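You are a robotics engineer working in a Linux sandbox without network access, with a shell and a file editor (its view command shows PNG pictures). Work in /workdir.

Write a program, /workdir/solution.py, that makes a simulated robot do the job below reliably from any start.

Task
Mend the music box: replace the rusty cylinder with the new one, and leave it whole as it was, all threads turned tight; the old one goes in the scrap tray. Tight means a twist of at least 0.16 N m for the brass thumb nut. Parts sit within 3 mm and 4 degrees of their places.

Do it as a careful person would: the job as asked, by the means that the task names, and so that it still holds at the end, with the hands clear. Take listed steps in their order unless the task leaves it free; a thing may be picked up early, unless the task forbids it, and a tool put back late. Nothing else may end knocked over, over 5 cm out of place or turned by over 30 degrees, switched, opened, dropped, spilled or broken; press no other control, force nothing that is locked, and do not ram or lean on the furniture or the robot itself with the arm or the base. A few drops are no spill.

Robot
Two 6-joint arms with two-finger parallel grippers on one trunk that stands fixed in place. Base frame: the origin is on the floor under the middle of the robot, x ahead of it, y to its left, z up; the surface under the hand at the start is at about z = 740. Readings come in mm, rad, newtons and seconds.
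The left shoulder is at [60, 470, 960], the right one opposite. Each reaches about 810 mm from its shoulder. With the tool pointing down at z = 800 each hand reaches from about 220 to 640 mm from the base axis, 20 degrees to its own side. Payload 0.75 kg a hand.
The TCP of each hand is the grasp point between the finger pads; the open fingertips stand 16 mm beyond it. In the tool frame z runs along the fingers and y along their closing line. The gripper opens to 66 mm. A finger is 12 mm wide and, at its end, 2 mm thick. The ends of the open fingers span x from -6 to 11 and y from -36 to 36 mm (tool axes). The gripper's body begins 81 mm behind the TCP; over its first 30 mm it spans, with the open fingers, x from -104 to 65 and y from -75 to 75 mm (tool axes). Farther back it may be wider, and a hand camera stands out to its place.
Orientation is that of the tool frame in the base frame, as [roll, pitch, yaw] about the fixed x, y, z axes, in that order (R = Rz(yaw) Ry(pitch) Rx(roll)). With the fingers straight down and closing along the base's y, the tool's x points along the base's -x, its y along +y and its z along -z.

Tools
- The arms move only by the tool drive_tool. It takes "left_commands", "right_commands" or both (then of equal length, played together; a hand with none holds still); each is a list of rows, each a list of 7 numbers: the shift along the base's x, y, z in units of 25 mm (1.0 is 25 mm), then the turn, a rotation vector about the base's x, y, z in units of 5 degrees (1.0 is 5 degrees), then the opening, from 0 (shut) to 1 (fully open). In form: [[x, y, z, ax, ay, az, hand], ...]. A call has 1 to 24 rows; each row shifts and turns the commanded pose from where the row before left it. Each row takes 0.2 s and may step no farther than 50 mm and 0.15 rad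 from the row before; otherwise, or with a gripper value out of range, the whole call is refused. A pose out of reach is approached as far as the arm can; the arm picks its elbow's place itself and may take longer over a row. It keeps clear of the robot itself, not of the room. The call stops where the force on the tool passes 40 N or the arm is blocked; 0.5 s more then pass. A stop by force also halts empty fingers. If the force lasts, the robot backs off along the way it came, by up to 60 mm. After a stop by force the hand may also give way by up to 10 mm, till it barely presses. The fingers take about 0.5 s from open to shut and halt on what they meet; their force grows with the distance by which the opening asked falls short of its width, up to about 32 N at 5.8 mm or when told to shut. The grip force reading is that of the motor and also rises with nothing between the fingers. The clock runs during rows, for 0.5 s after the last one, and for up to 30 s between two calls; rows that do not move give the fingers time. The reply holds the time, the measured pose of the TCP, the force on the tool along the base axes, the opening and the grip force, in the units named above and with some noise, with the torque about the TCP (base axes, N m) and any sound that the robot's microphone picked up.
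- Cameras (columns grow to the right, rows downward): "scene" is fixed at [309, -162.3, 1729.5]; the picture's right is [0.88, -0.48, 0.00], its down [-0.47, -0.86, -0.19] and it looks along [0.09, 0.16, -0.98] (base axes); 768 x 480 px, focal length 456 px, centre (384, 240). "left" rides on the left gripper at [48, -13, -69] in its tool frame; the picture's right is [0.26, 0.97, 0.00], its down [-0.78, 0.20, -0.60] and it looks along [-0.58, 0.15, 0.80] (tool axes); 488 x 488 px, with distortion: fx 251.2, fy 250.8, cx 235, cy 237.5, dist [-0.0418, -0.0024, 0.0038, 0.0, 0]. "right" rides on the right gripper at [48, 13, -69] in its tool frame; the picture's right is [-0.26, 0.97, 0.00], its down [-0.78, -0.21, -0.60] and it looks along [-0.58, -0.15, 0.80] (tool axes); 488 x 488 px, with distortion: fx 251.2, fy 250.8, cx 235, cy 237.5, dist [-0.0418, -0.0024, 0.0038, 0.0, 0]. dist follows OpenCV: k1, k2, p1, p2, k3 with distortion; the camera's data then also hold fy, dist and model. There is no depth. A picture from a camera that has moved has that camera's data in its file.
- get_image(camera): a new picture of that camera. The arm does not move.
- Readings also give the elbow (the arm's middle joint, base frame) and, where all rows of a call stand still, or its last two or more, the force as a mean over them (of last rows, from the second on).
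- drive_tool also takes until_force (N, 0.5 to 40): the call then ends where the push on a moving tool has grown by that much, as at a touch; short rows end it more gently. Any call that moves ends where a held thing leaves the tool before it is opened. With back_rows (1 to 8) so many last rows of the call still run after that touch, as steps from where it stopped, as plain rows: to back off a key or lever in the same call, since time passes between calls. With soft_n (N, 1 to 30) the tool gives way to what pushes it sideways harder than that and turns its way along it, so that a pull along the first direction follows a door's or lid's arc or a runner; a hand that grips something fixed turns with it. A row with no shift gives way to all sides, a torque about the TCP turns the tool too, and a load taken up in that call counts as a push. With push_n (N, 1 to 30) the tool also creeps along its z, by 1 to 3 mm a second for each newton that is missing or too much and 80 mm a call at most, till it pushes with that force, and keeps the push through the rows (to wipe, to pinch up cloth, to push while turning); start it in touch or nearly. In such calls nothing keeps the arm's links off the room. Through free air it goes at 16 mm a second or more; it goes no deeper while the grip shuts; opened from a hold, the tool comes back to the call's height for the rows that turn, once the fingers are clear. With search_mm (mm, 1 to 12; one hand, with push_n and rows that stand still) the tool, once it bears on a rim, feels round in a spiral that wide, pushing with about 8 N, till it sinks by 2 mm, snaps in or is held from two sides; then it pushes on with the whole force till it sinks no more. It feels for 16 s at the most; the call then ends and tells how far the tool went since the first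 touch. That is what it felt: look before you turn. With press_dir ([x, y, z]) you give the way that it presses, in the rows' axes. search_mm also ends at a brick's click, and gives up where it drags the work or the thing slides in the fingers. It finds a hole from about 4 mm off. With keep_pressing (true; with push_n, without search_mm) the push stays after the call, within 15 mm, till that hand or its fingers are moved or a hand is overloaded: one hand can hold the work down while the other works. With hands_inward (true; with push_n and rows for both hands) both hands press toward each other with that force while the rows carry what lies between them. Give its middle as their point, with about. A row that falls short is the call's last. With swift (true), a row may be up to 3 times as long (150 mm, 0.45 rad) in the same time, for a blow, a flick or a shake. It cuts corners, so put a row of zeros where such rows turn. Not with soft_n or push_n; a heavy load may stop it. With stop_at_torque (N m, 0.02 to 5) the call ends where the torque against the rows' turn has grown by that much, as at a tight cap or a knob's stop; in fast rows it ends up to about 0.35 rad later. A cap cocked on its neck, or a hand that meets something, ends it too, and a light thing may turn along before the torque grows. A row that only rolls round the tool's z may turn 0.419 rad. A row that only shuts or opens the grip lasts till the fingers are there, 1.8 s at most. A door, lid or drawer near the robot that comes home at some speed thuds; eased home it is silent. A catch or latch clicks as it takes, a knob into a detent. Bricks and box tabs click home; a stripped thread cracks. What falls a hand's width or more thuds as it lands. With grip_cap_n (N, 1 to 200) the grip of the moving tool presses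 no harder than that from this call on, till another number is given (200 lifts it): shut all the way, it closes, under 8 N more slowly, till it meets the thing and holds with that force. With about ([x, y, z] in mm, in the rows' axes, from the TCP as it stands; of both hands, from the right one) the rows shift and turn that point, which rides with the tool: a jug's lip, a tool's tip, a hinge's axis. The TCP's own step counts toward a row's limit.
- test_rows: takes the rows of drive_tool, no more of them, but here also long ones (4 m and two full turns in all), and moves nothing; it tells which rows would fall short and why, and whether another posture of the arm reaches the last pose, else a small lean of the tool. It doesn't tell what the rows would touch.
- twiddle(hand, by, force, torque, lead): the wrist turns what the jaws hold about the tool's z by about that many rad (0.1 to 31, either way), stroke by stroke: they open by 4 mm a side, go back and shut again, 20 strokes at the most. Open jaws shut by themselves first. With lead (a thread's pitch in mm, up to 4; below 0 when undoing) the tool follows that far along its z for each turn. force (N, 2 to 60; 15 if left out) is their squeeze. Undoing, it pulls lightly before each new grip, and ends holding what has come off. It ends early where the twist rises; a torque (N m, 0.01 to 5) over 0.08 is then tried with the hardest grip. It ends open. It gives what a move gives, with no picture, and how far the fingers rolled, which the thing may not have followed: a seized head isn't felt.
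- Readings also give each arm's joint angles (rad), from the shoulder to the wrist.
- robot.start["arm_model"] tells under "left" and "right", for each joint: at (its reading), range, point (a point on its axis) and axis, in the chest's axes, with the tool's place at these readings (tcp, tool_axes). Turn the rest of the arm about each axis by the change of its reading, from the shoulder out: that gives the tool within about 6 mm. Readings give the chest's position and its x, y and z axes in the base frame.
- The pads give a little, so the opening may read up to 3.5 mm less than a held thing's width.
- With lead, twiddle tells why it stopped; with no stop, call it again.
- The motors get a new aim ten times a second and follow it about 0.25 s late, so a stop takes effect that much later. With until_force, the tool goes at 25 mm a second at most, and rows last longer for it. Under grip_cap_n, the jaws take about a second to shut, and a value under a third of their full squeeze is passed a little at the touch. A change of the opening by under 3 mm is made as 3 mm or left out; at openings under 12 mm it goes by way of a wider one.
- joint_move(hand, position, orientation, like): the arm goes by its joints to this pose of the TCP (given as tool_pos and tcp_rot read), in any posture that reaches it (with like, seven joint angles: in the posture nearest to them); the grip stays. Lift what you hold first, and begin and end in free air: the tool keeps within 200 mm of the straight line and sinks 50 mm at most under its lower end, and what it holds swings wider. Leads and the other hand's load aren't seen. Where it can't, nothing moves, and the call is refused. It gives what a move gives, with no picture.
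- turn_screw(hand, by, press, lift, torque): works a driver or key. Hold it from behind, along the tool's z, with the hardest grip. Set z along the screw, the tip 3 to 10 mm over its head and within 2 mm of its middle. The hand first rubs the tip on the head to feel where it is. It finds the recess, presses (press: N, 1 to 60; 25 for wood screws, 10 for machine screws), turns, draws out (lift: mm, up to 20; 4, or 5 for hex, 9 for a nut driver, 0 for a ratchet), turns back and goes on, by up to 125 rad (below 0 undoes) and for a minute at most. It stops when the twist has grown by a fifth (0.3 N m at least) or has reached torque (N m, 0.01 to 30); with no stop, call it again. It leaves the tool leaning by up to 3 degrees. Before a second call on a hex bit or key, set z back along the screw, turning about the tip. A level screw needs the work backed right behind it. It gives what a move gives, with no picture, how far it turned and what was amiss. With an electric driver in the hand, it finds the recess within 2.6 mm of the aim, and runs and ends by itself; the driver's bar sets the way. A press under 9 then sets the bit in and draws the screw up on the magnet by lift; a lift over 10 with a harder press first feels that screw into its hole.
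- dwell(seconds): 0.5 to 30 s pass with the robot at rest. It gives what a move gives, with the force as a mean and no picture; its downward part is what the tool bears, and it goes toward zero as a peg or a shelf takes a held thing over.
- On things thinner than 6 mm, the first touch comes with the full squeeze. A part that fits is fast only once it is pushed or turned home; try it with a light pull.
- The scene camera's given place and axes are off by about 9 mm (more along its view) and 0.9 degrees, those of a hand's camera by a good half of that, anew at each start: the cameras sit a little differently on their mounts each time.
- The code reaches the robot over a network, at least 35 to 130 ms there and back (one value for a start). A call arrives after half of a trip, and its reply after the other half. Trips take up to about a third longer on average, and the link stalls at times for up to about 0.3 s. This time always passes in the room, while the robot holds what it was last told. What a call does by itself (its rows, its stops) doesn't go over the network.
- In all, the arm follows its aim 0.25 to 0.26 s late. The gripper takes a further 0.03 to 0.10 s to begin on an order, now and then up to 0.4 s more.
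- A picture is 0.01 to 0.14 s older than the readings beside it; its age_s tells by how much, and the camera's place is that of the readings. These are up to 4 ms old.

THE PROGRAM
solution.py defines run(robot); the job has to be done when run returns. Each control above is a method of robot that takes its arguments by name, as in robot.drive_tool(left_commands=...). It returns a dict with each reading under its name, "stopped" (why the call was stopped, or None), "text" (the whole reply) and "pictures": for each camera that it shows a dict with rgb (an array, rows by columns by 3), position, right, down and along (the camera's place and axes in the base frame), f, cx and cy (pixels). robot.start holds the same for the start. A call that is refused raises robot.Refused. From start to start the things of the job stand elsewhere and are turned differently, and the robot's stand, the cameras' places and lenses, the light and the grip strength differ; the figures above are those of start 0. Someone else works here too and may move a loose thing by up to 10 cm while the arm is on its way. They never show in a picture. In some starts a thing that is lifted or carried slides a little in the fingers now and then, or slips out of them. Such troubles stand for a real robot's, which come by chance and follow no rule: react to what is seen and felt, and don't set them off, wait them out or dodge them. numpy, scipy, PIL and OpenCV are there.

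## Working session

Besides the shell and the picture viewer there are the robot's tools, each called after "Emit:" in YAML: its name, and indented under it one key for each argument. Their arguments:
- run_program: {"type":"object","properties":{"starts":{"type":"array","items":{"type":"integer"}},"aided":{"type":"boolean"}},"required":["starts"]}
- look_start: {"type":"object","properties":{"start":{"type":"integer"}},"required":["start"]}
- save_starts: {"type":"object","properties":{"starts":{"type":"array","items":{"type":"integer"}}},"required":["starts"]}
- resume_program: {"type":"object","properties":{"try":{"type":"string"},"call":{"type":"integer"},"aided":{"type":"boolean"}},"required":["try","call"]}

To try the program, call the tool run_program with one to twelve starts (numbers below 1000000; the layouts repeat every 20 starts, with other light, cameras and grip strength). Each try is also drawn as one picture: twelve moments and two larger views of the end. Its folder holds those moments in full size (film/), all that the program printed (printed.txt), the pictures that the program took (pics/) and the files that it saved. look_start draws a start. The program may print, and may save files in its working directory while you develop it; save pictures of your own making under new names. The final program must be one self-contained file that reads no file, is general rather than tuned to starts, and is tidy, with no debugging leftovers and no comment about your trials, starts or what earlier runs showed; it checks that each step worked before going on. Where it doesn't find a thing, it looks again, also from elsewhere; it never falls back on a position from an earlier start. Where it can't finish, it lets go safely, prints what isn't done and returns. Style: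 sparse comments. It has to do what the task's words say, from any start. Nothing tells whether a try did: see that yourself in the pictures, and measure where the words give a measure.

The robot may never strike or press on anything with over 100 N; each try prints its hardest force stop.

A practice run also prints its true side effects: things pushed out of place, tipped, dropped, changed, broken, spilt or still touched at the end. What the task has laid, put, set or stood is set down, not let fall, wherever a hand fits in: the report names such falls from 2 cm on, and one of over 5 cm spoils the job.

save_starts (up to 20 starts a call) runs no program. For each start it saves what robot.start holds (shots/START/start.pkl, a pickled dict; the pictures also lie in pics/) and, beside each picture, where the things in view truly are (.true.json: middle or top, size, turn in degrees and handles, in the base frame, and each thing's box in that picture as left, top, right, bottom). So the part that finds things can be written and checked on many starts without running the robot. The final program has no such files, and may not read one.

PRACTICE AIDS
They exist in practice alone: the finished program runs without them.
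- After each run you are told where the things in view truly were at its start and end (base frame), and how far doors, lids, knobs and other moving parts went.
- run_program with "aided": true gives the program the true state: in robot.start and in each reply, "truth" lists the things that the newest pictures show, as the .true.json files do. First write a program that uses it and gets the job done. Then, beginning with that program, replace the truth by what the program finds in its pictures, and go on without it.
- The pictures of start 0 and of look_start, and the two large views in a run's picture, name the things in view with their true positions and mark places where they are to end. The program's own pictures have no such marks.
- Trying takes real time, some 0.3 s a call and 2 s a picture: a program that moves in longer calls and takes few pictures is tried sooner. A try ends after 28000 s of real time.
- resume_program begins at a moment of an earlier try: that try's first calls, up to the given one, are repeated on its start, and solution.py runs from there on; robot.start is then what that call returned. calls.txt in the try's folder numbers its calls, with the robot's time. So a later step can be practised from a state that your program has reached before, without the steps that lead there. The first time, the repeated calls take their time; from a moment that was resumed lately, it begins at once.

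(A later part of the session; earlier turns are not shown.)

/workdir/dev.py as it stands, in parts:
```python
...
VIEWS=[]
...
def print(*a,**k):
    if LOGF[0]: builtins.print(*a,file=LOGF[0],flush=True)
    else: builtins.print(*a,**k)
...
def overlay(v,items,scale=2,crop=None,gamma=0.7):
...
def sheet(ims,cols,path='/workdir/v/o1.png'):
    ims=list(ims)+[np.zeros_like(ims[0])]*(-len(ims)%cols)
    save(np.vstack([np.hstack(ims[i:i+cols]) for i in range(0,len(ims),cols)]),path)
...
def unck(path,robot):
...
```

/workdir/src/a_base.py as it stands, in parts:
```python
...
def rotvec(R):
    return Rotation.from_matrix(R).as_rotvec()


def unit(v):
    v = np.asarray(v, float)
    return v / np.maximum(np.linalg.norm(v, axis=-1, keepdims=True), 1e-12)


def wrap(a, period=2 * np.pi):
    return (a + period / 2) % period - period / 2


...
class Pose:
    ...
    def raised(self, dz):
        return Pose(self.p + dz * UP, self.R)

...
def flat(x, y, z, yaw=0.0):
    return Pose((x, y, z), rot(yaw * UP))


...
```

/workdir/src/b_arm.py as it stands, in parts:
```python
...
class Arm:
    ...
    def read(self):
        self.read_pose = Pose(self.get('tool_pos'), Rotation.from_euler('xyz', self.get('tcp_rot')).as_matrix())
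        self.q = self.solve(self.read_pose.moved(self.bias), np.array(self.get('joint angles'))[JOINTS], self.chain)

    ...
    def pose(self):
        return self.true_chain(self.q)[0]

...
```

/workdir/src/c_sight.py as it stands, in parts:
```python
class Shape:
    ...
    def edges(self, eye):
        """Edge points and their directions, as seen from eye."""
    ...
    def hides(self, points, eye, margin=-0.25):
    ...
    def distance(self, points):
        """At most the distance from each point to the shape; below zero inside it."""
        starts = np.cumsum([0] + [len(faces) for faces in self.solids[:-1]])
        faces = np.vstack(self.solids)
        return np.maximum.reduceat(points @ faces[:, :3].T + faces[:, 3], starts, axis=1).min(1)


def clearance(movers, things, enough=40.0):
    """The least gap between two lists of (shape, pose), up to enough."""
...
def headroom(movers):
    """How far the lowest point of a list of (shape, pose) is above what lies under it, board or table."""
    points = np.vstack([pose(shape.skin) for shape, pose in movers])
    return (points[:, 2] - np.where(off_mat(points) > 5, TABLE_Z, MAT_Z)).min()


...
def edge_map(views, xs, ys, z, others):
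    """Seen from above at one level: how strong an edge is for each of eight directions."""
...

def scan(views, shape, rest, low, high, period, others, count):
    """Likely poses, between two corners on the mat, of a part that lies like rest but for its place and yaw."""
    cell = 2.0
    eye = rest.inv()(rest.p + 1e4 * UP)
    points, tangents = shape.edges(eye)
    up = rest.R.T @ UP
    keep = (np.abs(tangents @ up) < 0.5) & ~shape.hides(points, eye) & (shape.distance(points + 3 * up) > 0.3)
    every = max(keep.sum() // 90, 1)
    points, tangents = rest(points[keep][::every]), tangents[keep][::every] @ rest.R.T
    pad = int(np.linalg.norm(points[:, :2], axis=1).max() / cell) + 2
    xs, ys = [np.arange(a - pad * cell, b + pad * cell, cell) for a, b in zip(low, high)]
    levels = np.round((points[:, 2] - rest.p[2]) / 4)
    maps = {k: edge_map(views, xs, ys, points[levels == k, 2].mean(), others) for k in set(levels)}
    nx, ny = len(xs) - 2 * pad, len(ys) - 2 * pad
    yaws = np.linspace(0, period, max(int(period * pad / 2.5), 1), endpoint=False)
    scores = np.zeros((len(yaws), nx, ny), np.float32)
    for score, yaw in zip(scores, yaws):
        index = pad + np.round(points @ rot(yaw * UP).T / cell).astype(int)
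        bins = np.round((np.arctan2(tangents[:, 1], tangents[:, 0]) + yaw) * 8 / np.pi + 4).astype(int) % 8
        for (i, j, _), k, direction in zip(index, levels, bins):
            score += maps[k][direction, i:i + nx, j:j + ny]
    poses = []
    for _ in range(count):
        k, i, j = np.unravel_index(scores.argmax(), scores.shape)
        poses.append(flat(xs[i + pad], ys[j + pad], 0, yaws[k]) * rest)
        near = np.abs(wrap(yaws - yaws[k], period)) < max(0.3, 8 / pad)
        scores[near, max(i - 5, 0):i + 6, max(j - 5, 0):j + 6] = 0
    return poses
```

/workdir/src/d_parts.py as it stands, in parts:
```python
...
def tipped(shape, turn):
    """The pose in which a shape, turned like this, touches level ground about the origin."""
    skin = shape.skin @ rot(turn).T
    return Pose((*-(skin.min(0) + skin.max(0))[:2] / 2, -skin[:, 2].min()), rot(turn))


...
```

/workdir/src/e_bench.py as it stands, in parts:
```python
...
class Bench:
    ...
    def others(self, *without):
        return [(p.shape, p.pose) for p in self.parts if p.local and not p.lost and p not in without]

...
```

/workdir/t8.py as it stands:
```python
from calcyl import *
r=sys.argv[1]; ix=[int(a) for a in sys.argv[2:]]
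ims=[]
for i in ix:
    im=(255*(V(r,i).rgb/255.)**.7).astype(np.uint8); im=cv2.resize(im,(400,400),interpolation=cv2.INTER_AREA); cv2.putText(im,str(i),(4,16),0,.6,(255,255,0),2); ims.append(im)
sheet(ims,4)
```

View /workdir/runs/041_start411/film.png

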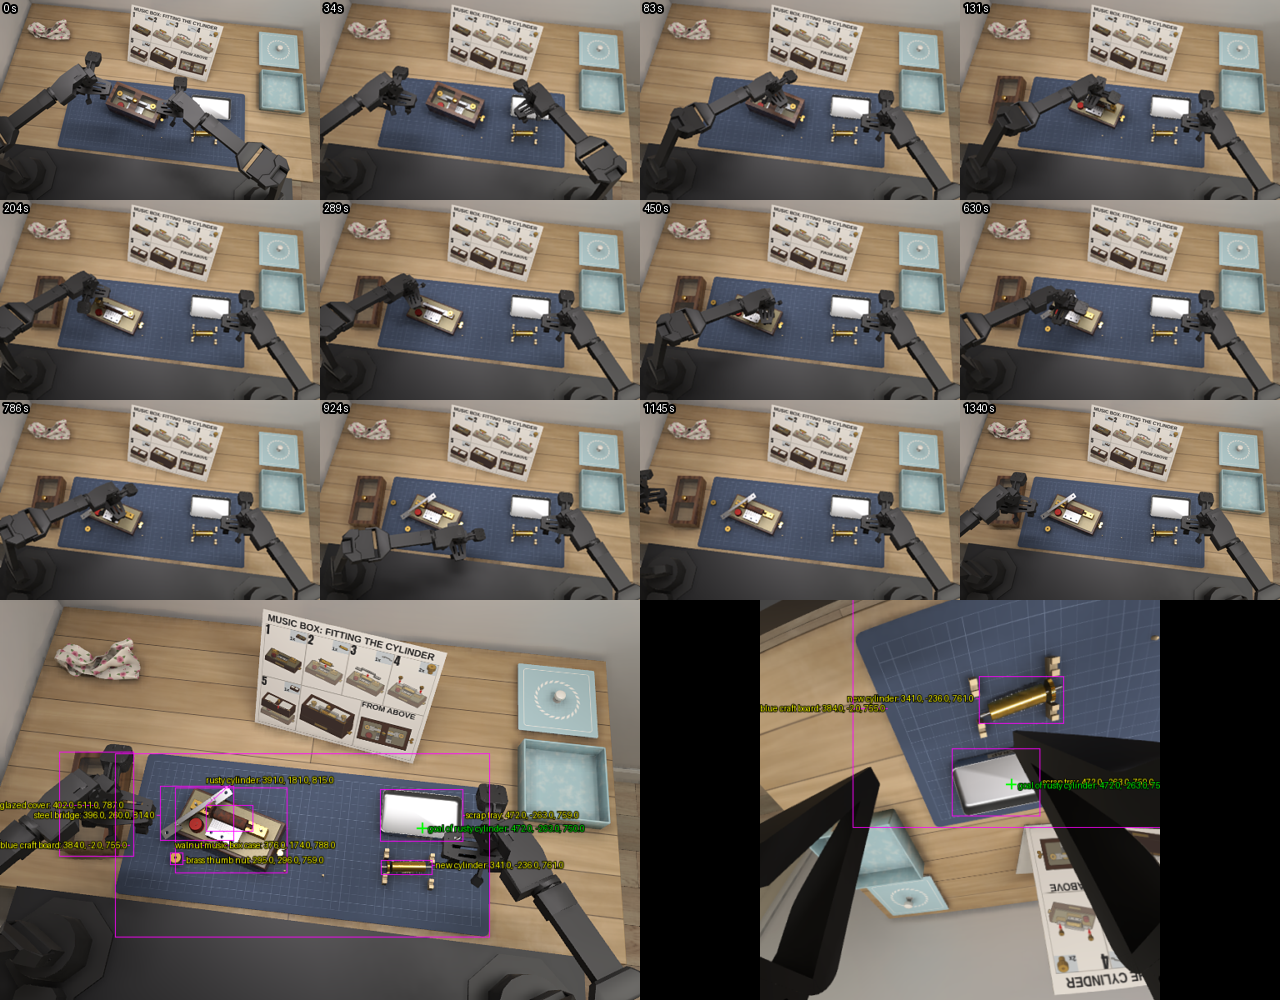

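```bash
cd /workdir; python3 t8.py 041_start411 61 62 63 64 158 159 160 161 && sed -n '/checkpoint scrap/,/checkpoint new/p' runs/041_start407/log.txt | grep -v "^  File\|^    \|Traceback\|s5.0\|^$" | awk '/^  c/{ if ($0 ~ /op (2[0-6]|[0-9]\.)|stopped/) print substr($0,1,140); next} {print substr($0,1,110)}' | grep -v "look v" | head -90
```

```text
== checkpoint scrap call 441 t 587.4
 > pick r new cylinder 
 > reach_for r new cylinder  
 > travel r [ -60.4 -231.4  830.9]
   fit v71 new cyli s4.0 share 0.42 n 336 d  -0.1   0.2   0.0 |   0.0  -0.0   1.0
   fit v72 new cyli s2.0 share 0.44 n 327 d  -0.1  -0.1   0.0 |  -0.0  -0.0   0.6
 > creep r [ -59.5 -232.2  771. ]    
 < creep left 0.4
  c457 t608 r n1 p  -58.9 -232.0  771.2 tilt 1.4 q5 -1.74 op 25.2 F  -0.1  -0.1   7.6 Tz  0.01 
   fit v73 new cyli s2.0 share 0.39 n 276 d  -0.2   0.2  -0.2 |  -0.1  -0.1  -0.0
   fit v73 new cyli s8.0 share 0.39 n 276 d  -0.2   0.2  -0.2 |  -0.1  -0.1  -0.0
 > lift r 
  c459 t610 r n8 p  -54.5 -228.2  789.8 tilt 1.7 q5 -1.74 op 25.2 F   0.7   0.8  -3.4 Tz -0.02 
  c460 t611 r n1 p  -59.6 -233.5  795.2 tilt 1.2 q5 -1.75 op 25.2 F   2.0   1.5  -3.5 Tz -0.01 
 > put r new cylinder [-134.   20.  760.]
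 > travel r [-134.    21.7  796.4]
dev.Failed: the new cylinder has slipped from the fingers
! mishap in new Failed('the new cylinder has slipped from the fingers') call 461
== checkpoint mishap1 call 461 t 613.3
Starting the step over: the new cylinder has slipped from the fingers
 > find r new cylinder  
 > travel r [ -28.5 -235.4  925.1]
 > travel r [ -23.6 -233.1  839.2]
 > travel r [ -36.1 -243.1  843. ]
 > travel r [ -74.3 -244.4  843. ]
   fit v77 new cyli s6.0 share 0.46 n 914 d  -0.0  -0.0   0.1 |  -0.1  -0.1  -0.0
   fit v77 new cyli s3.0 share 0.46 n 914 d  -0.0   0.0   0.0 |   0.0   0.0  -0.0
! examine new cylinder n914 0.46 t1 [ -55.51 -233.92  760.  ]
! found new cylinder [ -55.51 -233.92  760.  ] tilt 1
 > pick r new cylinder 
 > reach_for r new cylinder  
 > travel r [ -58.1 -231.4  830.9]
   fit v78 new cyli s4.0 share 0.40 n 337 d  -0.4  -0.0   0.0 |  -0.0  -0.0   0.5
   fit v78 new cyli s14.0 share 0.40 n 337 d  -0.4  -0.0   0.0 |   0.0  -0.0   0.5
   fit v79 new cyli s2.0 share 0.39 n 327 d  -0.0   0.1   0.0 |  -0.0   0.0  -0.0
   fit v79 new cyli s14.0 share 0.39 n 327 d  -0.0   0.0   0.0 |  -0.0  -0.0  -0.0
 > creep r [ -57.4 -232.3  771. ]    
 < creep left 0.4
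  c487 t655 r n1 p  -58.7 -232.8  771.2 tilt 1.5 q5 -1.76 op 25.4 F  -0.2  -0.1   2.1 Tz  0.03 
   fit v80 new cyli s2.0 share 0.42 n 279 d  -0.3   0.2  -0.3 |   0.1   0.1   0.0
   fit v80 new cyli s8.0 share 0.42 n 279 d  -0.2   0.2  -0.3 |   0.1   0.1   0.0
 > lift r 
  c489 t657 r n8 p  -58.6 -232.1  787.0 tilt 1.3 q5 -1.77 op 25.4 F  -0.7   0.1  -3.6 Tz  0.02 
  c490 t658 r n1 p  -57.9 -232.6  796.7 tilt 1.5 q5 -1.77 op 25.4 F   2.1   1.8  -3.1 Tz -0.05 
 > put r new cylinder [-134.   20.  760.]
 > travel r [-134.1   22.5  796.4]
  c491 t660 r n2 p  -59.4 -233.7  820.5 tilt 1.5 q5 -1.76 op 25.4 F  -0.3   0.8  -3.7 Tz  0.02 
  c492 t664 r n16 p -135.8   21.7  817.7 tilt 1.8 q5 -0.51 op 25.4 F  -1.3  -4.9  -0.2 Tz  0.02 
  c493 t665 r n2 p -133.8   21.9  795.6 tilt 1.9 q5 -0.51 op 25.4 F  -0.2   1.4   0.0 Tz  0.00 
   fit v81 new cyli s2.0 share 0.42 n 277 d   0.0  -0.1   0.2 |  -0.3  -0.0   0.0
   fit v81 new cyli s8.0 share 0.42 n 277 d   0.0  -0.1   0.2 |  -0.3  -0.0   0.0
  c495 t667 r n6 p -133.7   21.9  779.8 tilt 1.7 q5 -0.51 op 25.4 F  -0.5   0.8   1.0 Tz  0.00 
 > creep r [-134.1   22.6  771.3]
  c496 t668 r n1 p -134.1   22.5  775.6 tilt 1.4 q5 -0.51 op 25.4 F   0.3   1.0  -0.7 Tz  0.04 
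  c497 t669 r n1 p -134.9   21.2  773.0 tilt 1.4 q5 -0.51 op 25.4 F   0.9   1.3  -0.5 Tz -0.01 
  c498 t670 r n1 p -134.9   21.0  772.0 tilt 1.5 q5 -0.50 op 25.4 F  -2.1  -2.7   0.0 Tz  0.01 
  c499 t670 r n1 p -134.8   21.2  771.7 tilt 1.5 q5 -0.50 op 25.4 F  -0.3  -1.5  -0.2 Tz  0.00 
  c500 t671 r n1 p -135.1   21.3  771.3 tilt 1.5 q5 -0.50 op 25.4 F  -1.1  -3.3   2.5 Tz  0.00 
  c501 t672 r n1 p -135.0   21.4  771.3 tilt 1.4 q5 -0.50 op 25.4 F  -1.6  -3.9   3.0 Tz  0.00 
  c502 t673 r n1 p -135.0   21.5  771.2 tilt 1.4 q5 -0.50 op 25.4 F  -1.1  -4.9   5.0 Tz -0.08 
  c503 t674 r n1 p -135.0   21.6  771.2 tilt 1.4 q5 -0.50 op 25.4 F  -1.9  -3.9   3.1 Tz -0.02 
 < creep left -0.0
 > let_go r new cylinder [-134.9   19.1  760. ]
   fit v82 new cyli s4.0 share 0.49 n 334 d  -7.4  -0.0   0.0 |  -0.0  -0.0  -1.0
 > pick l new cylinder   
 > reach_for l new cylinder  
 > travel l [-142.4   22.7  830.9]
 > travel r [-119.8 -303.9 1000. ]
   fit v83 new cyli s4.0 share 0.52 n 317 d  -0.2  -0.1   0.0 |   0.0   0.0  -0.1
   fit v84 new cyli s2.0 share 0.53 n 318 d  -0.2   0.1   0.0 |  -0.0   0.0   0.0
 > creep l [-142.7   21.3  771. ]    
 < creep left 0.3
  c520 t697 l n1 p -141.9   19.9  771.1 tilt 1.3 q5  2.66 op 25.2 F  -0.9   1.9   2.8 Tz -0.03 
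   fit v85 new cyli s2.0 share 0.46 n 241 d   0.0  -0.5   0.7 |  -0.7  -0.0   0.0
 > lift l 
  c522 t699 l n8 p -142.8   21.0  782.5 tilt 1.0 q5  2.65 op 25.2 F   0.0  -2.0  -2.8 Tz  0.00 
  c523 t701 l n2 p -142.1   19.3  797.5 tilt 1.4 q5  2.66 op 0.0 F  -2.0   3.4  -0.7 Tz -0.04 stopped in row 2 (left hand): the held thing l
dev.Failed: the new cylinder has slipped from the fingers
! mishap in new Failed('the new cylinder has slipped from the fingers') call 523
== checkpoint mishap2 call 523 t 701.1
Starting the step over: the new cylinder has slipped from the fingers
 > find l new cylinder  
 > travel l [-134.7   36.7  939.2]
 > travel l [-126.1   16.3  855.3]
 > travel l [-164.7   31.4  852.5]
 > travel l [-115.6   25.8  852.5]
   fit v89 new cyli s6.0 share 0.46 n 913 d   0.2  -0.2  -0.7 |   0.2   0.0   0.1
   fit v89 new cyli s3.0 share 0.46 n 913 d   0.0  -0.0  -0.0 |  -0.0  -0.0  -0.0
! examine new cylinder n913 0.44 t1 [-141.75   16.09  760.  ]
! found new cylinder [-141.75   16.09  760.  ] tilt 1
```

View /workdir/v/o1.png

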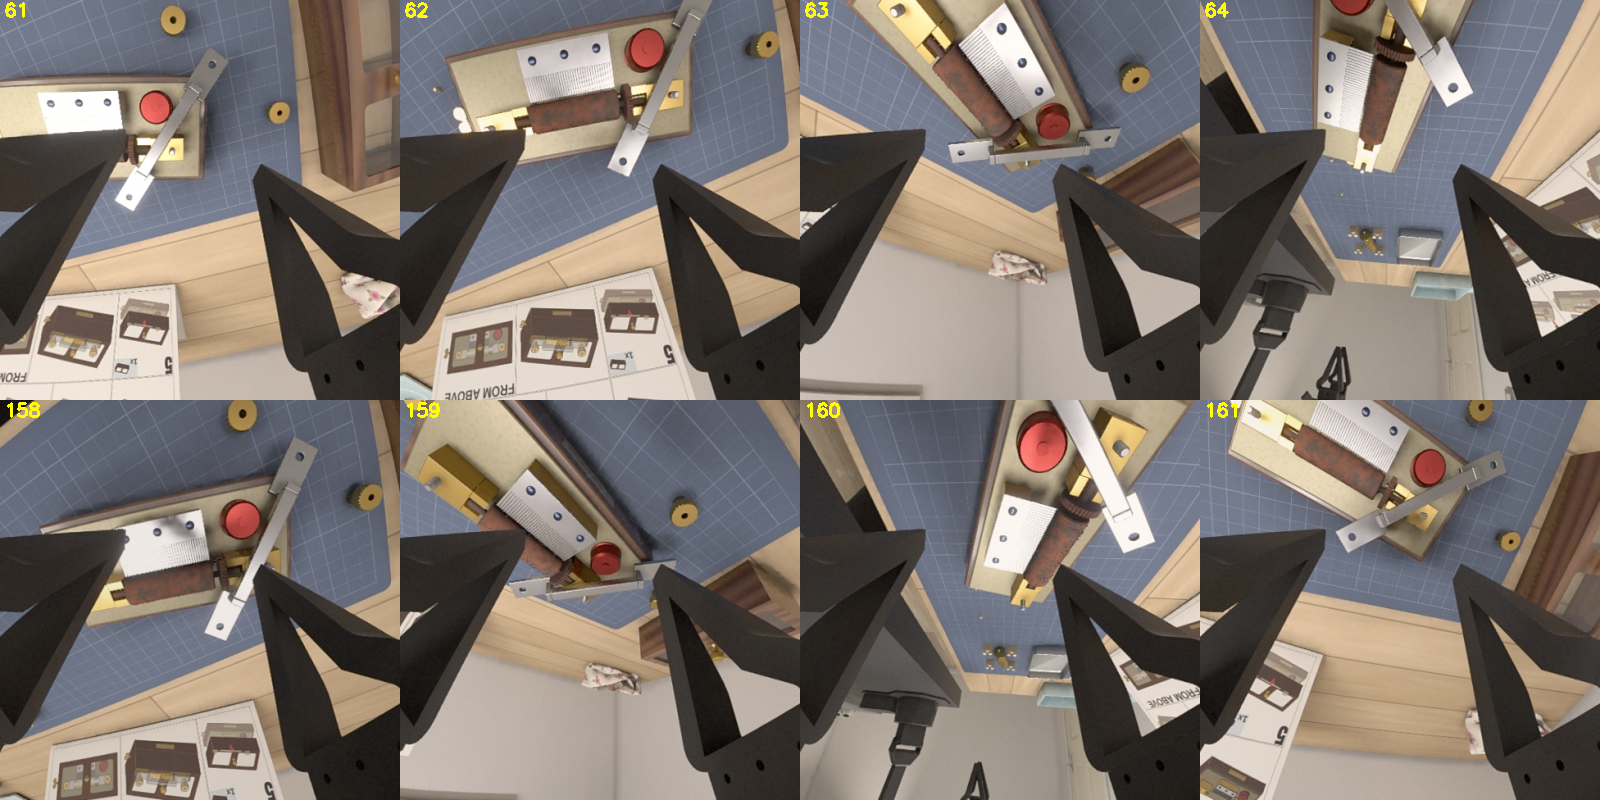

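```bash
cd /workdir; cat t28.py; cat calcyl.py | head -12; python3 t28.py 2>&1 | tail -30; ls runs | grep 039
```

```text
from dev import *
import re,glob
for d in sorted(glob.glob('runs/03[06789]*')):
    L=open(d+'/log.txt').read().split('\n')
    for i,l in enumerate(L):
        if 'held thing left' in l:
            p=np.array(l.split()[5:8],float)
            k=max(k for k in range(i) if L[k].startswith(' > lift') and L[k-1].startswith('   fit') or L[k].startswith(' > lift'))
            p0=np.array([x for x in L[:k] if re.match(r'  c\d',x)][-1].split()[5:8],float)
            f=next((x for x in L[i:] if x.startswith('! found')),'-'); m=next((x for x in L[i:] if 'slipped from' in x and x.startswith(('! mis','FAILED'))),'')
            c=pickle.load(open(d+'/ck_slid.pkl','rb'))[2].case.pose if os.path.exists(d+'/ck_slid.pkl') else None
            print(d[5:],m[10:22],'carried %.0f up %.0f'%(np.linalg.norm((p-p0)[:2]),p[2]-p0[2]),'tcp z',p[2],'in case',(c.inv()(p))[:2].round() if c else '',f[8:])
from dev import *
import sys
def V(r,i): return loadview(glob.glob(f'runs/{r}*/views/{i:03d}.pkl')[0])
def joint(builder,p0,groups,names,its=6,sd=1.5,pose_sd=(3,3,3,0,.03,.03)):
    p=np.array(p0,float); poses=[g[1] for g in groups]; k=len(p); free=np.array(pose_sd)>0; m=free.sum()
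    for it in range(its):
        sh=builder(p); alts=[]
        for i in range(k):
            q=p.copy(); q[i]+=1e-3; alts.append(builder(q))
        Js=[];W=[];S=[];T=[]
        for gi,(views,_,others) in enumerate(groups):
            po=poses[gi]
030_start205  carried 93 up 82 tcp z 857.6 in case [-125.   15.] 
036_start217 n nut0 Faile carried 88 up 19 tcp z 883.9 in case [-171.    5.] thumb nut [ 34.87 378.72 757.47] tilt 71
037_start214 n cover Fail carried 141 up 126 tcp z 957.1 in case [-277.  106.] cover [ 29.88 421.97 791.75] tilt 0
037_start217 n nut0 Faile carried 145 up -77 tcp z 787.8 in case [-227.    1.] thumb nut [ 20.87 368.62 759.45] tilt 0
037_start217 n on1 Failed carried 2 up 119 tcp z 895.0 in case [-178.  -46.] thumb nut [-45.66 324.47 757.47] tilt 71
038_start222 n cover Fail carried 1 up 25 tcp z 856.5 in case [-432.   48.] cover [ 22.15 522.6  785.75] tilt 0
038_start227 n nut0 Faile carried 94 up 18 tcp z 882.3 in case [-166.  -35.] thumb nut [ 29.75 363.18 759.45] tilt 0
038_start228 n open Faile carried 470 up -33 tcp z 839.8 in case [-268.  314.] cover [  3.61 526.92 785.75] tilt 0
039_start243 n nut0 Faile carried 141 up -47 tcp z 816.9 in case [-194.  104.] thumb nut [-46.25 313.77 757.47] tilt 71
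039_start240
039_start241
039_start243
039_start244
039_start245
039_start246
039_start250
039_start252
```

```bash
cd /workdir; cat > ex.py <<'E'
from calcyl import *
import re
def case_of(run,n):
    """job at mishap n and the numbers of the views taken after it"""
    d=glob.glob(f'runs/{run}*')[0]
    class R: start=None; Refused=None
    k=len(VIEWS); j=unck(f'{run}*/ck_mishap{n}.pkl',R()); first=len(VIEWS)-k
    return j,first
if __name__=='__main__':
  for d in sorted(glob.glob('runs/039*'))+['runs/041_start411']:
    L=open(d+'/log.txt').read().split('\n'); n=0
    for i,l in enumerate(L):
        if l.startswith('! mishap'):
            n+=1
            if 'slipped' in l:
                j,first=case_of(d[5:],n); p=[p for p in j.parts if p.lost][0]
                f=next((x for x in L[i+1:] if x.startswith(('! found','! mishap'))),'-')
                print(d[5:],n,'v',first,p.name,(j.case.pose.inv()*p.pose).p.round(),f[:70])
E
python3 ex.py
```

```text
039_start240 1 v 60 bridge [-78.  51. 105.] -
039_start241 1 v 54 thumb nut [ 27.  48. 121.] ! found thumb nut [135.78  -7.95 759.  ] tilt 90
039_start243 1 v 37 thumb nut [-190.  101.   41.] ! found thumb nut [-46.25 313.77 757.47] tilt 71
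039_start243 2 v 76 rusty cylinder [ 172. -177.   59.] ! found rusty cylinder [ -70.66 -127.64  760.  ] tilt 1
039_start243 3 v 94 new cylinder [  1.   9. 120.] ! found new cylinder [-23.6   63.54 831.  ] tilt 1
039_start243 4 v 107 bridge [-103.  109.  102.] ! found bridge [ 15.63 279.29 757.85] tilt 0
039_start243 5 v 133 thumb nut [ 65.  36. 121.] ! found thumb nut [ 48.13  85.02 804.65] tilt 0
039_start243 6 v 171 cover [-63.  67. 124.] -
039_start244 1 v 15 cover [-287.  258.  139.] ! found cover [ 21.75 431.92 791.75] tilt 0
039_start244 2 v 51 bridge [-132.  159.  105.] -
039_start245 1 v 14 cover [-399.   -7.  138.] ! found cover [ 23.93 416.09 791.75] tilt 0
039_start246 1 v 15 cover [-98. 103. 126.] -
039_start250 1 v 38 thumb nut [-30. 103. 117.] ! found thumb nut [ 60.05 157.47 759.45] tilt 0
039_start250 2 v 63 rusty cylinder [320.   1.  77.] ! found rusty cylinder [ -51.93 -130.78  760.  ] tilt 1
039_start250 3 v 81 new cylinder [139. -94. 113.] ! found new cylinder [-136.6   -16.12  760.  ] tilt 1
039_start250 4 v 94 bridge [-25.  -7. 100.] -
039_start252 1 v 44 bridge [-41.  36. 104.] ! found bridge [ 86.86 138.11 757.85] tilt 0
041_start411 1 v 61 bridge [-89. -26. 105.] ! found bridge [-58.12 234.63 803.05] tilt 0
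```

```bash
cd /workdir; cat > t30.py <<'E'
from ex import *
ims=[]
for r,i in (('039_start240',60),('039_start244',51),('039_start250',94),('039_start252',44),('039_start243',171),('039_start246',15)):
  for k in (0,1):
    im=(255*(V(r,i+k).rgb/255.)**.7).astype(np.uint8); im=cv2.resize(im,(360,360),interpolation=cv2.INTER_AREA); cv2.putText(im,r[-3:]+' '+str(i+k),(4,16),0,.6,(255,255,0),2); ims.append(im)
sheet(ims,4)
E
python3 t30.py
```

```text
(no output)
```

View /workdir/v/o1.png

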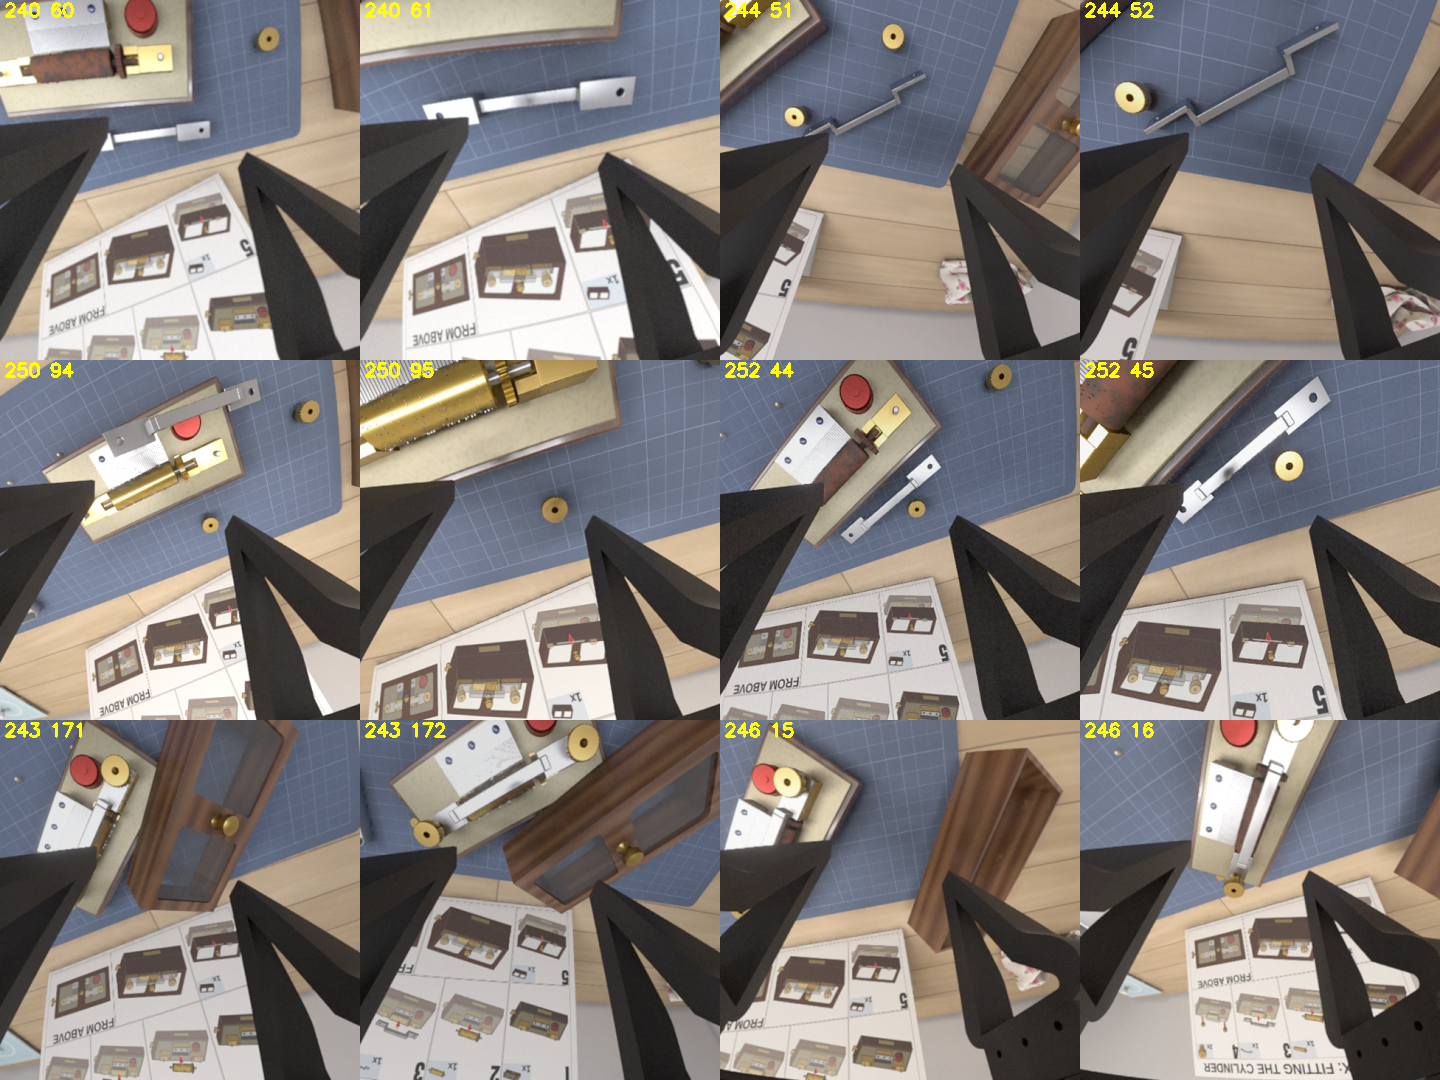

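```bash
cd /workdir; python3 - <<'E'
s=open('src/c_sight.py').read()
i=s.index('def scan(')
s=s[:i]+'''def scan(views, shape, rests, low, high, others, cell=2):
    """Likely poses between two corners on the mat, the best first, of a part that lies like one of rests."""
    pad = int(max(np.linalg.norm(rest(shape.skin)[:, :2], axis=1).max() for rest in rests) / cell) + 2
    xs, ys = [np.arange(a - pad * cell, b + pad * cell, 2.0) for a, b in zip(low, high)]
    n, found = cell // 2, []
    nx, ny = len(xs[::n]) - 2 * pad, len(ys[::n]) - 2 * pad

    @functools.cache
    def edges_at(z):
        maps = edge_map(views, xs, ys, z, others)
        return np.array([255 * cv2.dilate(m, np.ones((n, n), np.uint8))[::n, ::n] for m in maps], np.uint16)

    for rest in rests:
        eye, up = rest.inv()(rest.p + 1e4 * UP), rest.R.T @ UP
        points, tangents = shape.edges(eye)
        keep = (np.abs(tangents @ up) < 0.6) & ~shape.hides(points, eye) & (shape.distance(points + 3 * up) > 0.3)
        every = max(keep.sum() // 90, 1)
        points, tangents = rest(points[keep][::every]), tangents[keep][::every] @ rest.R.T
        maps = [edges_at(z) for z in 1.5 * cell * np.round(points[:, 2] / cell / 1.5)]
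        period = shape.period if abs(up[2]) > 0.99 else 2 * np.pi
        yaws = np.linspace(0, period, max(int(period * pad / 2.5), 1), endpoint=False)
        scores = np.zeros((len(yaws), nx, ny), np.uint16)
        for score, yaw in zip(scores, yaws):
            index = pad + np.round(points @ rot(yaw * UP).T / cell).astype(int)
            bins = np.round((np.arctan2(tangents[:, 1], tangents[:, 0]) + yaw) * 8 / np.pi + 4).astype(int) % 8
            for (i, j, _), level, direction in zip(index, maps, bins):
                score += level[direction, i:i + nx, j:j + ny]
        for _ in range(6):
            k, i, j = np.unravel_index(scores.argmax(), scores.shape)
            pose = flat(xs[n * (i + pad)], ys[n * (j + pad)], 0, yaws[k]) * rest
            found.append((scores[k, i, j] / len(points), pose))
            near = np.abs(wrap(yaws - yaws[k], period or 1)) < max(0.3, 8 / pad)
            scores[near, max(i - 5, 0):i + 6, max(j - 5, 0):j + 6] = 0
    return [pose for _, pose in sorted(found, key=lambda item: -item[0])]
'''
open('/tmp/c_new.py','w').write(s[i:])
E
cat > t31.py <<'E'
from ex import *
import time
exec(open('/tmp/c_new.py').read().replace('def scan(','def scan2('))
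BRIDGE.period=COVER.period=np.pi; CYLINDER.period=2*np.pi
def tip2(shape,roll,pitch): return tipped(shape,rotvec(rot([0,pitch,0])@rot([roll,0,0])))
def heaps(shape):
    out=[]
    if shape is BRIDGE: combos=[(r,p) for r in (0,1.88,-1.88,np.pi) for p in (0,.2,.4,.6) if not(r<0 and p==0)]; top=110
    if shape is COVER: combos=[(r,p) for r in np.arange(-.8,.81,.2) for p in (0,.17,.34,.5) if not(r<-.01 and p==0)]; top=200
    for r,p in combos:
        t=tip2(shape,r,p)
        for lv in range(0,101,20):
            if t(shape.skin)[:,2].max()+lv<top and (lv==0 or shape is BRIDGE or np.hypot(r,p)<.4): out.append(t.raised(746+lv))
    return out
ims=[]
for r,n in (('041_start411',1),('039_start240',1),('039_start244',2),('039_start250',4),('039_start252',1),('039_start243',6)):
    j,first=case_of(r,n); part=[p for p in j.parts if p.lost][0]; v=V(r,first); c=part.pose(part.middle)
    H=heaps(part.shape); others=j.others(part)
    for cell in (4,):
        t0=time.time(); G=scan2([v],part.shape,H,c[:2]-130,c[:2]+130,others,cell); t1=time.time()
        G=[g for g in G[:60] if clearance([(part.shape,g)],others)>-14][:16]
        F=[]
        for g in G:
            m=g(part.middle); z=unit(v.pose.p-m); y=unit(np.cross(z,g.R[:,0])); fr=Pose(m,np.c_[np.cross(y,z),y,z])
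            f=j.fit(part,[v],g,(5,5,12,.15,.12,.05),fr); F.append(f)
        print(r,len(H),'scan %.1f fit %.1f'%(t1-t0,time.time()-t1),' '.join('%.2f'%f.share for f in F))
        b=max(F,key=lambda f:f.share); print('   ',b.pose(part.middle),np.degrees(b.pose.tilt),b.count,clearance([(part.shape,b.pose)],others),headroom([(part.shape,b.pose)]))
        ims.append(overlay(v,[(part.shape,b.pose)],1))
sheet(ims,3)
E
python3 t31.py
```

```text
   fit v60 bridge   s5.0 share 0.52 n 463 d  -2.8  -1.7  -2.0 |   1.4  -7.8   3.2
   fit v60 bridge   s5.0 share 0.51 n 462 d   0.8  -5.1   0.2 |   9.8  -0.6   4.0
   fit v60 bridge   s5.0 share 0.52 n 466 d   1.0  -2.3  -2.3 |   0.7  -8.5   2.4
   fit v60 bridge   s5.0 share 0.21 n 348 d  -2.9   1.4  -6.6 |  -3.9  -0.9   0.4
   fit v60 bridge   s5.0 share 0.27 n 403 d   1.1  -0.2  -1.6 |  -5.7   0.2   0.6
   fit v60 bridge   s5.0 share 0.51 n 312 d   1.8  -3.0  -7.5 |  -0.6   5.1   1.0
   fit v60 bridge   s5.0 share 0.32 n 492 d   2.1  -2.9  -6.6 |  -1.7  -2.4  -4.0
   fit v60 bridge   s5.0 share 0.22 n 461 d   0.1   6.1   5.0 |  -6.4   5.5   4.3
   fit v60 bridge   s5.0 share 0.21 n 364 d  -4.0  -5.6  -9.6 |  -0.6   0.2  -0.6
   fit v60 bridge   s5.0 share 0.25 n 338 d   2.1   1.7  -2.9 | -12.1 -15.9   0.1
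   fit v60 bridge   s5.0 share 0.48 n 333 d   0.7  -1.7 -15.0 |  -9.5  -1.2   1.5
   fit v60 bridge   s5.0 share 0.21 n 400 d  -0.5  -1.5  -3.9 |  -5.2  -6.0   0.7
   fit v60 bridge   s5.0 share 0.22 n 428 d   0.0  -0.9 -10.2 |  -3.1  -2.8  -2.6
   fit v60 bridge   s5.0 share 0.36 n 473 d  -1.5   0.3  -9.1 |  12.6  -0.1   5.2
   fit v60 bridge   s5.0 share 0.47 n 330 d  -5.4   1.7   6.2 |  -6.4  -3.3   3.1
   fit v60 bridge   s5.0 share 0.43 n 468 d  -2.6   0.5 -14.8 |  -0.7  -8.7   2.4
041_start411 35 scan 2.9 fit 0.7 0.52 0.51 0.52 0.21 0.27 0.51 0.32 0.22 0.21 0.25 0.48 0.21 0.22 0.36 0.47 0.43
    [ 12.26 275.01 813.82] 16.751982493550727 463 -2.2876234442181342 30.65393455288131
   fit v120 bridge   s5.0 share 0.69 n 309 d  -1.0  -2.9   1.2 |  -2.0  -3.2  -0.3
   fit v120 bridge   s5.0 share 0.67 n 293 d   3.6   1.0 -20.1 | -23.0  -0.4  -6.3
   fit v120 bridge   s5.0 share 0.69 n 309 d  -0.9   1.4  -9.1 | -12.7  -1.8  -6.2
   fit v120 bridge   s5.0 share 0.29 n 384 d  -1.4  -2.2  12.4 |  15.1  -2.4   4.9
   fit v120 bridge   s5.0 share 0.67 n 311 d  -1.3  -6.9  -8.2 |   7.6  -4.9  -0.3
   fit v120 bridge   s5.0 share 0.66 n 315 d  -1.7  -6.8 -16.4 |  16.0  -7.6   5.4
   fit v120 bridge   s5.0 share 0.68 n 310 d   2.9   1.2 -18.6 |  -2.3  -3.1  -0.4
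   fit v120 bridge   s5.0 share 0.27 n 398 d  -0.2   3.8   8.3 |  -9.2  -2.9  -3.0
   fit v120 bridge   s5.0 share 0.33 n 381 d   0.2  -5.9  -1.9 |  -2.5  -0.0  -2.7
   fit v120 bridge   s5.0 share 0.63 n 289 d   1.0  -7.6 -25.0 |   9.5  -8.3   3.4
   fit v120 bridge   s5.0 share 0.32 n 383 d   2.8  -5.2  -9.0 |  -9.4  -3.3  -1.5
   fit v120 bridge   s5.0 share 0.56 n 311 d   5.4  -4.2 -42.4 | -21.2  -1.0  -9.0
   fit v120 bridge   s5.0 share 0.15 n 335 d  -7.5 -10.4 -13.9 |   3.1  -3.4   4.3
   fit v120 bridge   s5.0 share 0.67 n 296 d   2.7  -2.9 -28.2 |   7.1  -5.0  -0.3
   fit v120 bridge   s5.0 share 0.29 n 366 d   3.2  -8.5 -17.7 | -12.7   0.4  -0.7
   fit v120 bridge   s5.0 share 0.49 n 302 d   6.8  -6.6 -35.5 | -14.8  -1.1  -4.9
039_start240 35 scan 2.8 fit 0.6 0.69 0.67 0.69 0.29 0.67 0.66 0.68 0.27 0.33 0.63 0.32 0.56 0.15 0.67 0.29 0.49
    [111.08 198.13 758.68] 176.7054290794084 309 27.254468702989946 -0.19415204858137258
   fit v171 bridge   s5.0 share 0.58 n 381 d  -2.3  -2.7  -0.1 |   0.7  -0.5   1.5
   fit v171 bridge   s5.0 share 0.58 n 397 d  -2.4  -2.7 -18.2 |  -8.0  -7.5   1.4
   fit v171 bridge   s5.0 share 0.24 n 362 d  -3.9  -6.6 -11.9 |  -8.1  -4.4   3.5
   fit v171 bridge   s5.0 share 0.24 n 411 d  -1.4   0.4   3.5 |  -3.6   3.2  -1.4
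   fit v171 bridge   s5.0 share 0.58 n 377 d   1.8  -6.9 -18.9 |   9.5   6.6   1.6
   fit v171 bridge   s5.0 share 0.54 n 370 d  -2.5  -3.2 -13.7 |  -1.0  -2.1   1.4
   fit v171 bridge   s5.0 share 0.17 n 348 d  -4.6  -5.7  -4.7 |  -1.2   5.8  -1.9
   fit v171 bridge   s5.0 share 0.32 n 356 d  -3.3  -1.7  14.2 |   1.2  -2.0  -3.5
   fit v171 bridge   s5.0 share 0.34 n 377 d  -2.6  -4.7  -4.2 |   1.4  -0.1   1.9
   fit v171 bridge   s5.0 share 0.35 n 368 d  -1.3   0.6   4.7 |   1.9  -0.1   0.7
   fit v171 bridge   s5.0 share 0.46 n 348 d  -3.5  -5.6   0.3 |  -0.9  -4.4  -0.1
   fit v171 bridge   s5.0 share 0.24 n 358 d  -1.9  -8.4 -18.2 |  -1.3  -4.1   1.5
   fit v171 bridge   s5.0 share 0.36 n 358 d  -7.5  -5.1  -8.1 |  -1.4  -3.3  -3.4
   fit v171 bridge   s5.0 share 0.18 n 383 d  -4.6  -4.9  -9.4 |  -3.8   0.8   0.3
   fit v171 bridge   s5.0 share 0.22 n 278 d  -4.7  -6.5 -12.1 |  -9.5  -3.2   3.1
   fit v171 bridge   s5.0 share 0.33 n 402 d  -2.0   0.7  -6.6 |  -4.5  -8.7   0.2
039_start244 35 scan 2.5 fit 0.7 0.58 0.58 0.24 0.24 0.58 0.54 0.17 0.32 0.34 0.35 0.46 0.24 0.36 0.18 0.22 0.33
    [ 79.13 276.33 755.38] 106.81772639176968 397 9.167675765606878 -0.7348111110326272
   fit v265 bridge   s5.0 share 0.53 n 486 d  -2.6  -4.5  -1.4 |   3.4  -2.0   1.2
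   fit v265 bridge   s5.0 share 0.22 n 436 d  -6.2   0.6  10.7 |   5.4   4.5   0.8
   fit v265 bridge   s5.0 share 0.38 n 398 d  -1.1  -2.0  -2.4 |   2.5   8.1  -1.1
   fit v265 bridge   s5.0 share 0.21 n 412 d  -0.6   3.5   1.9 |   2.3  -0.1   3.0
   fit v265 bridge   s5.0 share 0.23 n 427 d  -5.2   1.3  11.6 |  -3.1   2.0   0.3
   fit v265 bridge   s5.0 share 0.53 n 487 d  -2.7  -1.0  -3.7 |  -7.9  -1.5   1.1
   fit v265 bridge   s5.0 share 0.41 n 310 d   0.3   3.2  -3.0 |   3.1  11.6  -1.0
   fit v265 bridge   s5.0 share 0.35 n 354 d  -1.7  -0.7   4.9 |   1.5  -5.4  -1.6
   fit v265 bridge   s5.0 share 0.22 n 454 d  -2.5   0.6   4.2 |   8.8 -11.0  -0.8
   fit v265 bridge   s5.0 share 0.27 n 273 d   0.8  -5.8 -14.5 |  -5.7  -2.0  -2.6
   fit v265 bridge   s5.0 share 0.32 n 476 d  -1.9   2.4  -4.3 |   2.5   0.4   1.2
   fit v265 bridge   s5.0 share 0.44 n 308 d  -1.2  -0.3   2.8 |   0.6  -7.8  -2.1
   fit v265 bridge   s5.0 share 0.44 n 477 d   1.3  -3.4  12.1 |   1.8  -2.0   1.5
   fit v265 bridge   s5.0 share 0.25 n 390 d   2.2  -1.4   1.1 |   2.3   6.3  -2.1
   fit v265 bridge   s5.0 share 0.29 n 334 d  -2.0  -3.5   2.8 |   3.3   8.4  -1.3
   fit v265 bridge   s5.0 share 0.39 n 374 d  -2.1  -0.4   7.1 |   3.0   3.4   0.5
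039_start250 35 scan 2.9 fit 0.8 0.53 0.22 0.38 0.21 0.23 0.53 0.41 0.35 0.22 0.27 0.32 0.44 0.44 0.25 0.29 0.39
    [-53.15 235.07 812.16] 19.491872396577836 486 1.2949858045121232 23.61096755327435
   fit v309 bridge   s5.0 share 0.66 n 464 d  -1.5  -2.7  -0.8 |  -1.3  -0.2   0.1
   fit v309 bridge   s5.0 share 0.63 n 471 d   2.5   0.2 -17.6 |  -9.6  -3.6   0.6
   fit v309 bridge   s5.0 share 0.28 n 401 d  -6.5  -3.4  19.2 |   1.2   4.0   0.6
   fit v309 bridge   s5.0 share 0.66 n 464 d   2.5   1.3 -20.7 |  -1.2  -0.2   0.1
   fit v309 bridge   s5.0 share 0.39 n 417 d   3.1  -0.6 -11.6 |   1.2 -14.8   0.0
   fit v309 bridge   s5.0 share 0.26 n 427 d   0.7  -3.2 -12.8 |   0.8  -6.6   0.1
   fit v309 bridge   s5.0 share 0.33 n 419 d  -5.2  -4.8  12.9 |   7.7  -6.1   0.5
   fit v309 bridge   s5.0 share 0.56 n 391 d  -4.5  -2.8  -9.2 |   1.7 -28.0   0.8
   fit v309 bridge   s5.0 share 0.51 n 480 d   6.0  -2.4 -27.3 | -12.4  -6.9  -4.1
   fit v309 bridge   s5.0 share 0.39 n 484 d  -3.9  -5.4  13.7 |  13.9   8.2   3.7
   fit v309 bridge   s5.0 share 0.32 n 419 d  -8.6   0.7  10.5 |  13.7  -5.8   0.6
   fit v309 bridge   s5.0 share 0.29 n 420 d  -3.0  -2.7   9.9 |   2.9  -2.1   2.9
   fit v309 bridge   s5.0 share 0.35 n 423 d   0.5  -4.9   0.1 |   0.3 -16.8   6.0
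   fit v309 bridge   s5.0 share 0.42 n 426 d   3.6  -0.8 -16.5 |   5.9 -11.4   0.4
   fit v309 bridge   s5.0 share 0.26 n 419 d   4.7  -3.3 -32.1 |   0.9  -5.4   0.3
   fit v309 bridge   s5.0 share 0.33 n 419 d  -1.1  -8.7  -7.3 |   7.6  -6.4   0.4
039_start252 35 scan 3.0 fit 0.8 0.66 0.63 0.28 0.66 0.39 0.26 0.33 0.56 0.51 0.39 0.32 0.29 0.35 0.42 0.26 0.33
    [ 87.12 138.56 756.96] 1.2121359868196009 464 10.93047827333466 -2.686185633320065
   fit v480 cover    s5.0 share 0.65 n 447 d  -1.6  -0.1   0.7 |  -0.9   0.7  -0.9
   fit v480 cover    s5.0 share 0.65 n 447 d   7.4   7.7  -9.7 |   7.5  -7.0   3.1
   fit v480 cover    s5.0 share 0.20 n 490 d  -7.4  -3.5  11.9 |  -5.6   1.3  -1.5
   fit v480 cover    s5.0 share 0.29 n 448 d  -3.0  -0.9  -7.7 |  -3.8   2.5  -1.3
   fit v480 cover    s5.0 share 0.39 n 410 d  -6.2  -8.4   2.3 |  -7.8   4.6  -1.9
   fit v480 cover    s5.0 share 0.29 n 445 d  -3.1  -7.0   0.9 |  -7.3   3.9   1.9
   fit v480 cover    s5.0 share 0.20 n 470 d  -2.9  -2.3   2.4 |  -3.8   1.2  -1.9
   fit v480 cover    s5.0 share 0.65 n 447 d   2.4   3.9 -19.3 |  -0.9   0.7  -0.9
   fit v480 cover    s5.0 share 0.65 n 447 d  10.1  -2.7 -19.2 |  -7.0  -6.9  -4.8
   fit v480 cover    s5.0 share 0.16 n 465 d   0.7   0.5  -1.8 |  -1.2  -2.7  -0.4
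   fit v480 cover    s5.0 share 0.18 n 533 d   3.6  -1.0 -10.0 |   3.9  -3.6  -0.2
   fit v480 cover    s5.0 share 0.17 n 490 d  -3.1  -3.2   3.0 |  -1.9   5.5   0.5
   fit v480 cover    s5.0 share 0.65 n 450 d  -1.9  -1.2  -8.1 |  -9.6   8.2  -1.0
   fit v480 cover    s5.0 share 0.39 n 411 d  -5.5   8.6  -9.4 |   7.4   4.1   2.5
   fit v480 cover    s5.0 share 0.27 n 434 d  -7.1   9.4  10.3 |   3.1   0.7   2.4
   fit v480 cover    s5.0 share 0.26 n 450 d  -6.9  -4.6  -5.4 |  -9.9   1.8  -1.7
039_start243 51 scan 4.8 fit 1.0 0.65 0.65 0.20 0.29 0.39 0.29 0.20 0.65 0.65 0.16 0.18 0.17 0.65 0.39 0.27 0.26
    [ 58.   178.07 811.44] 24.097592751801734 447 0.08595065269499003 -0.5713431141297178
```

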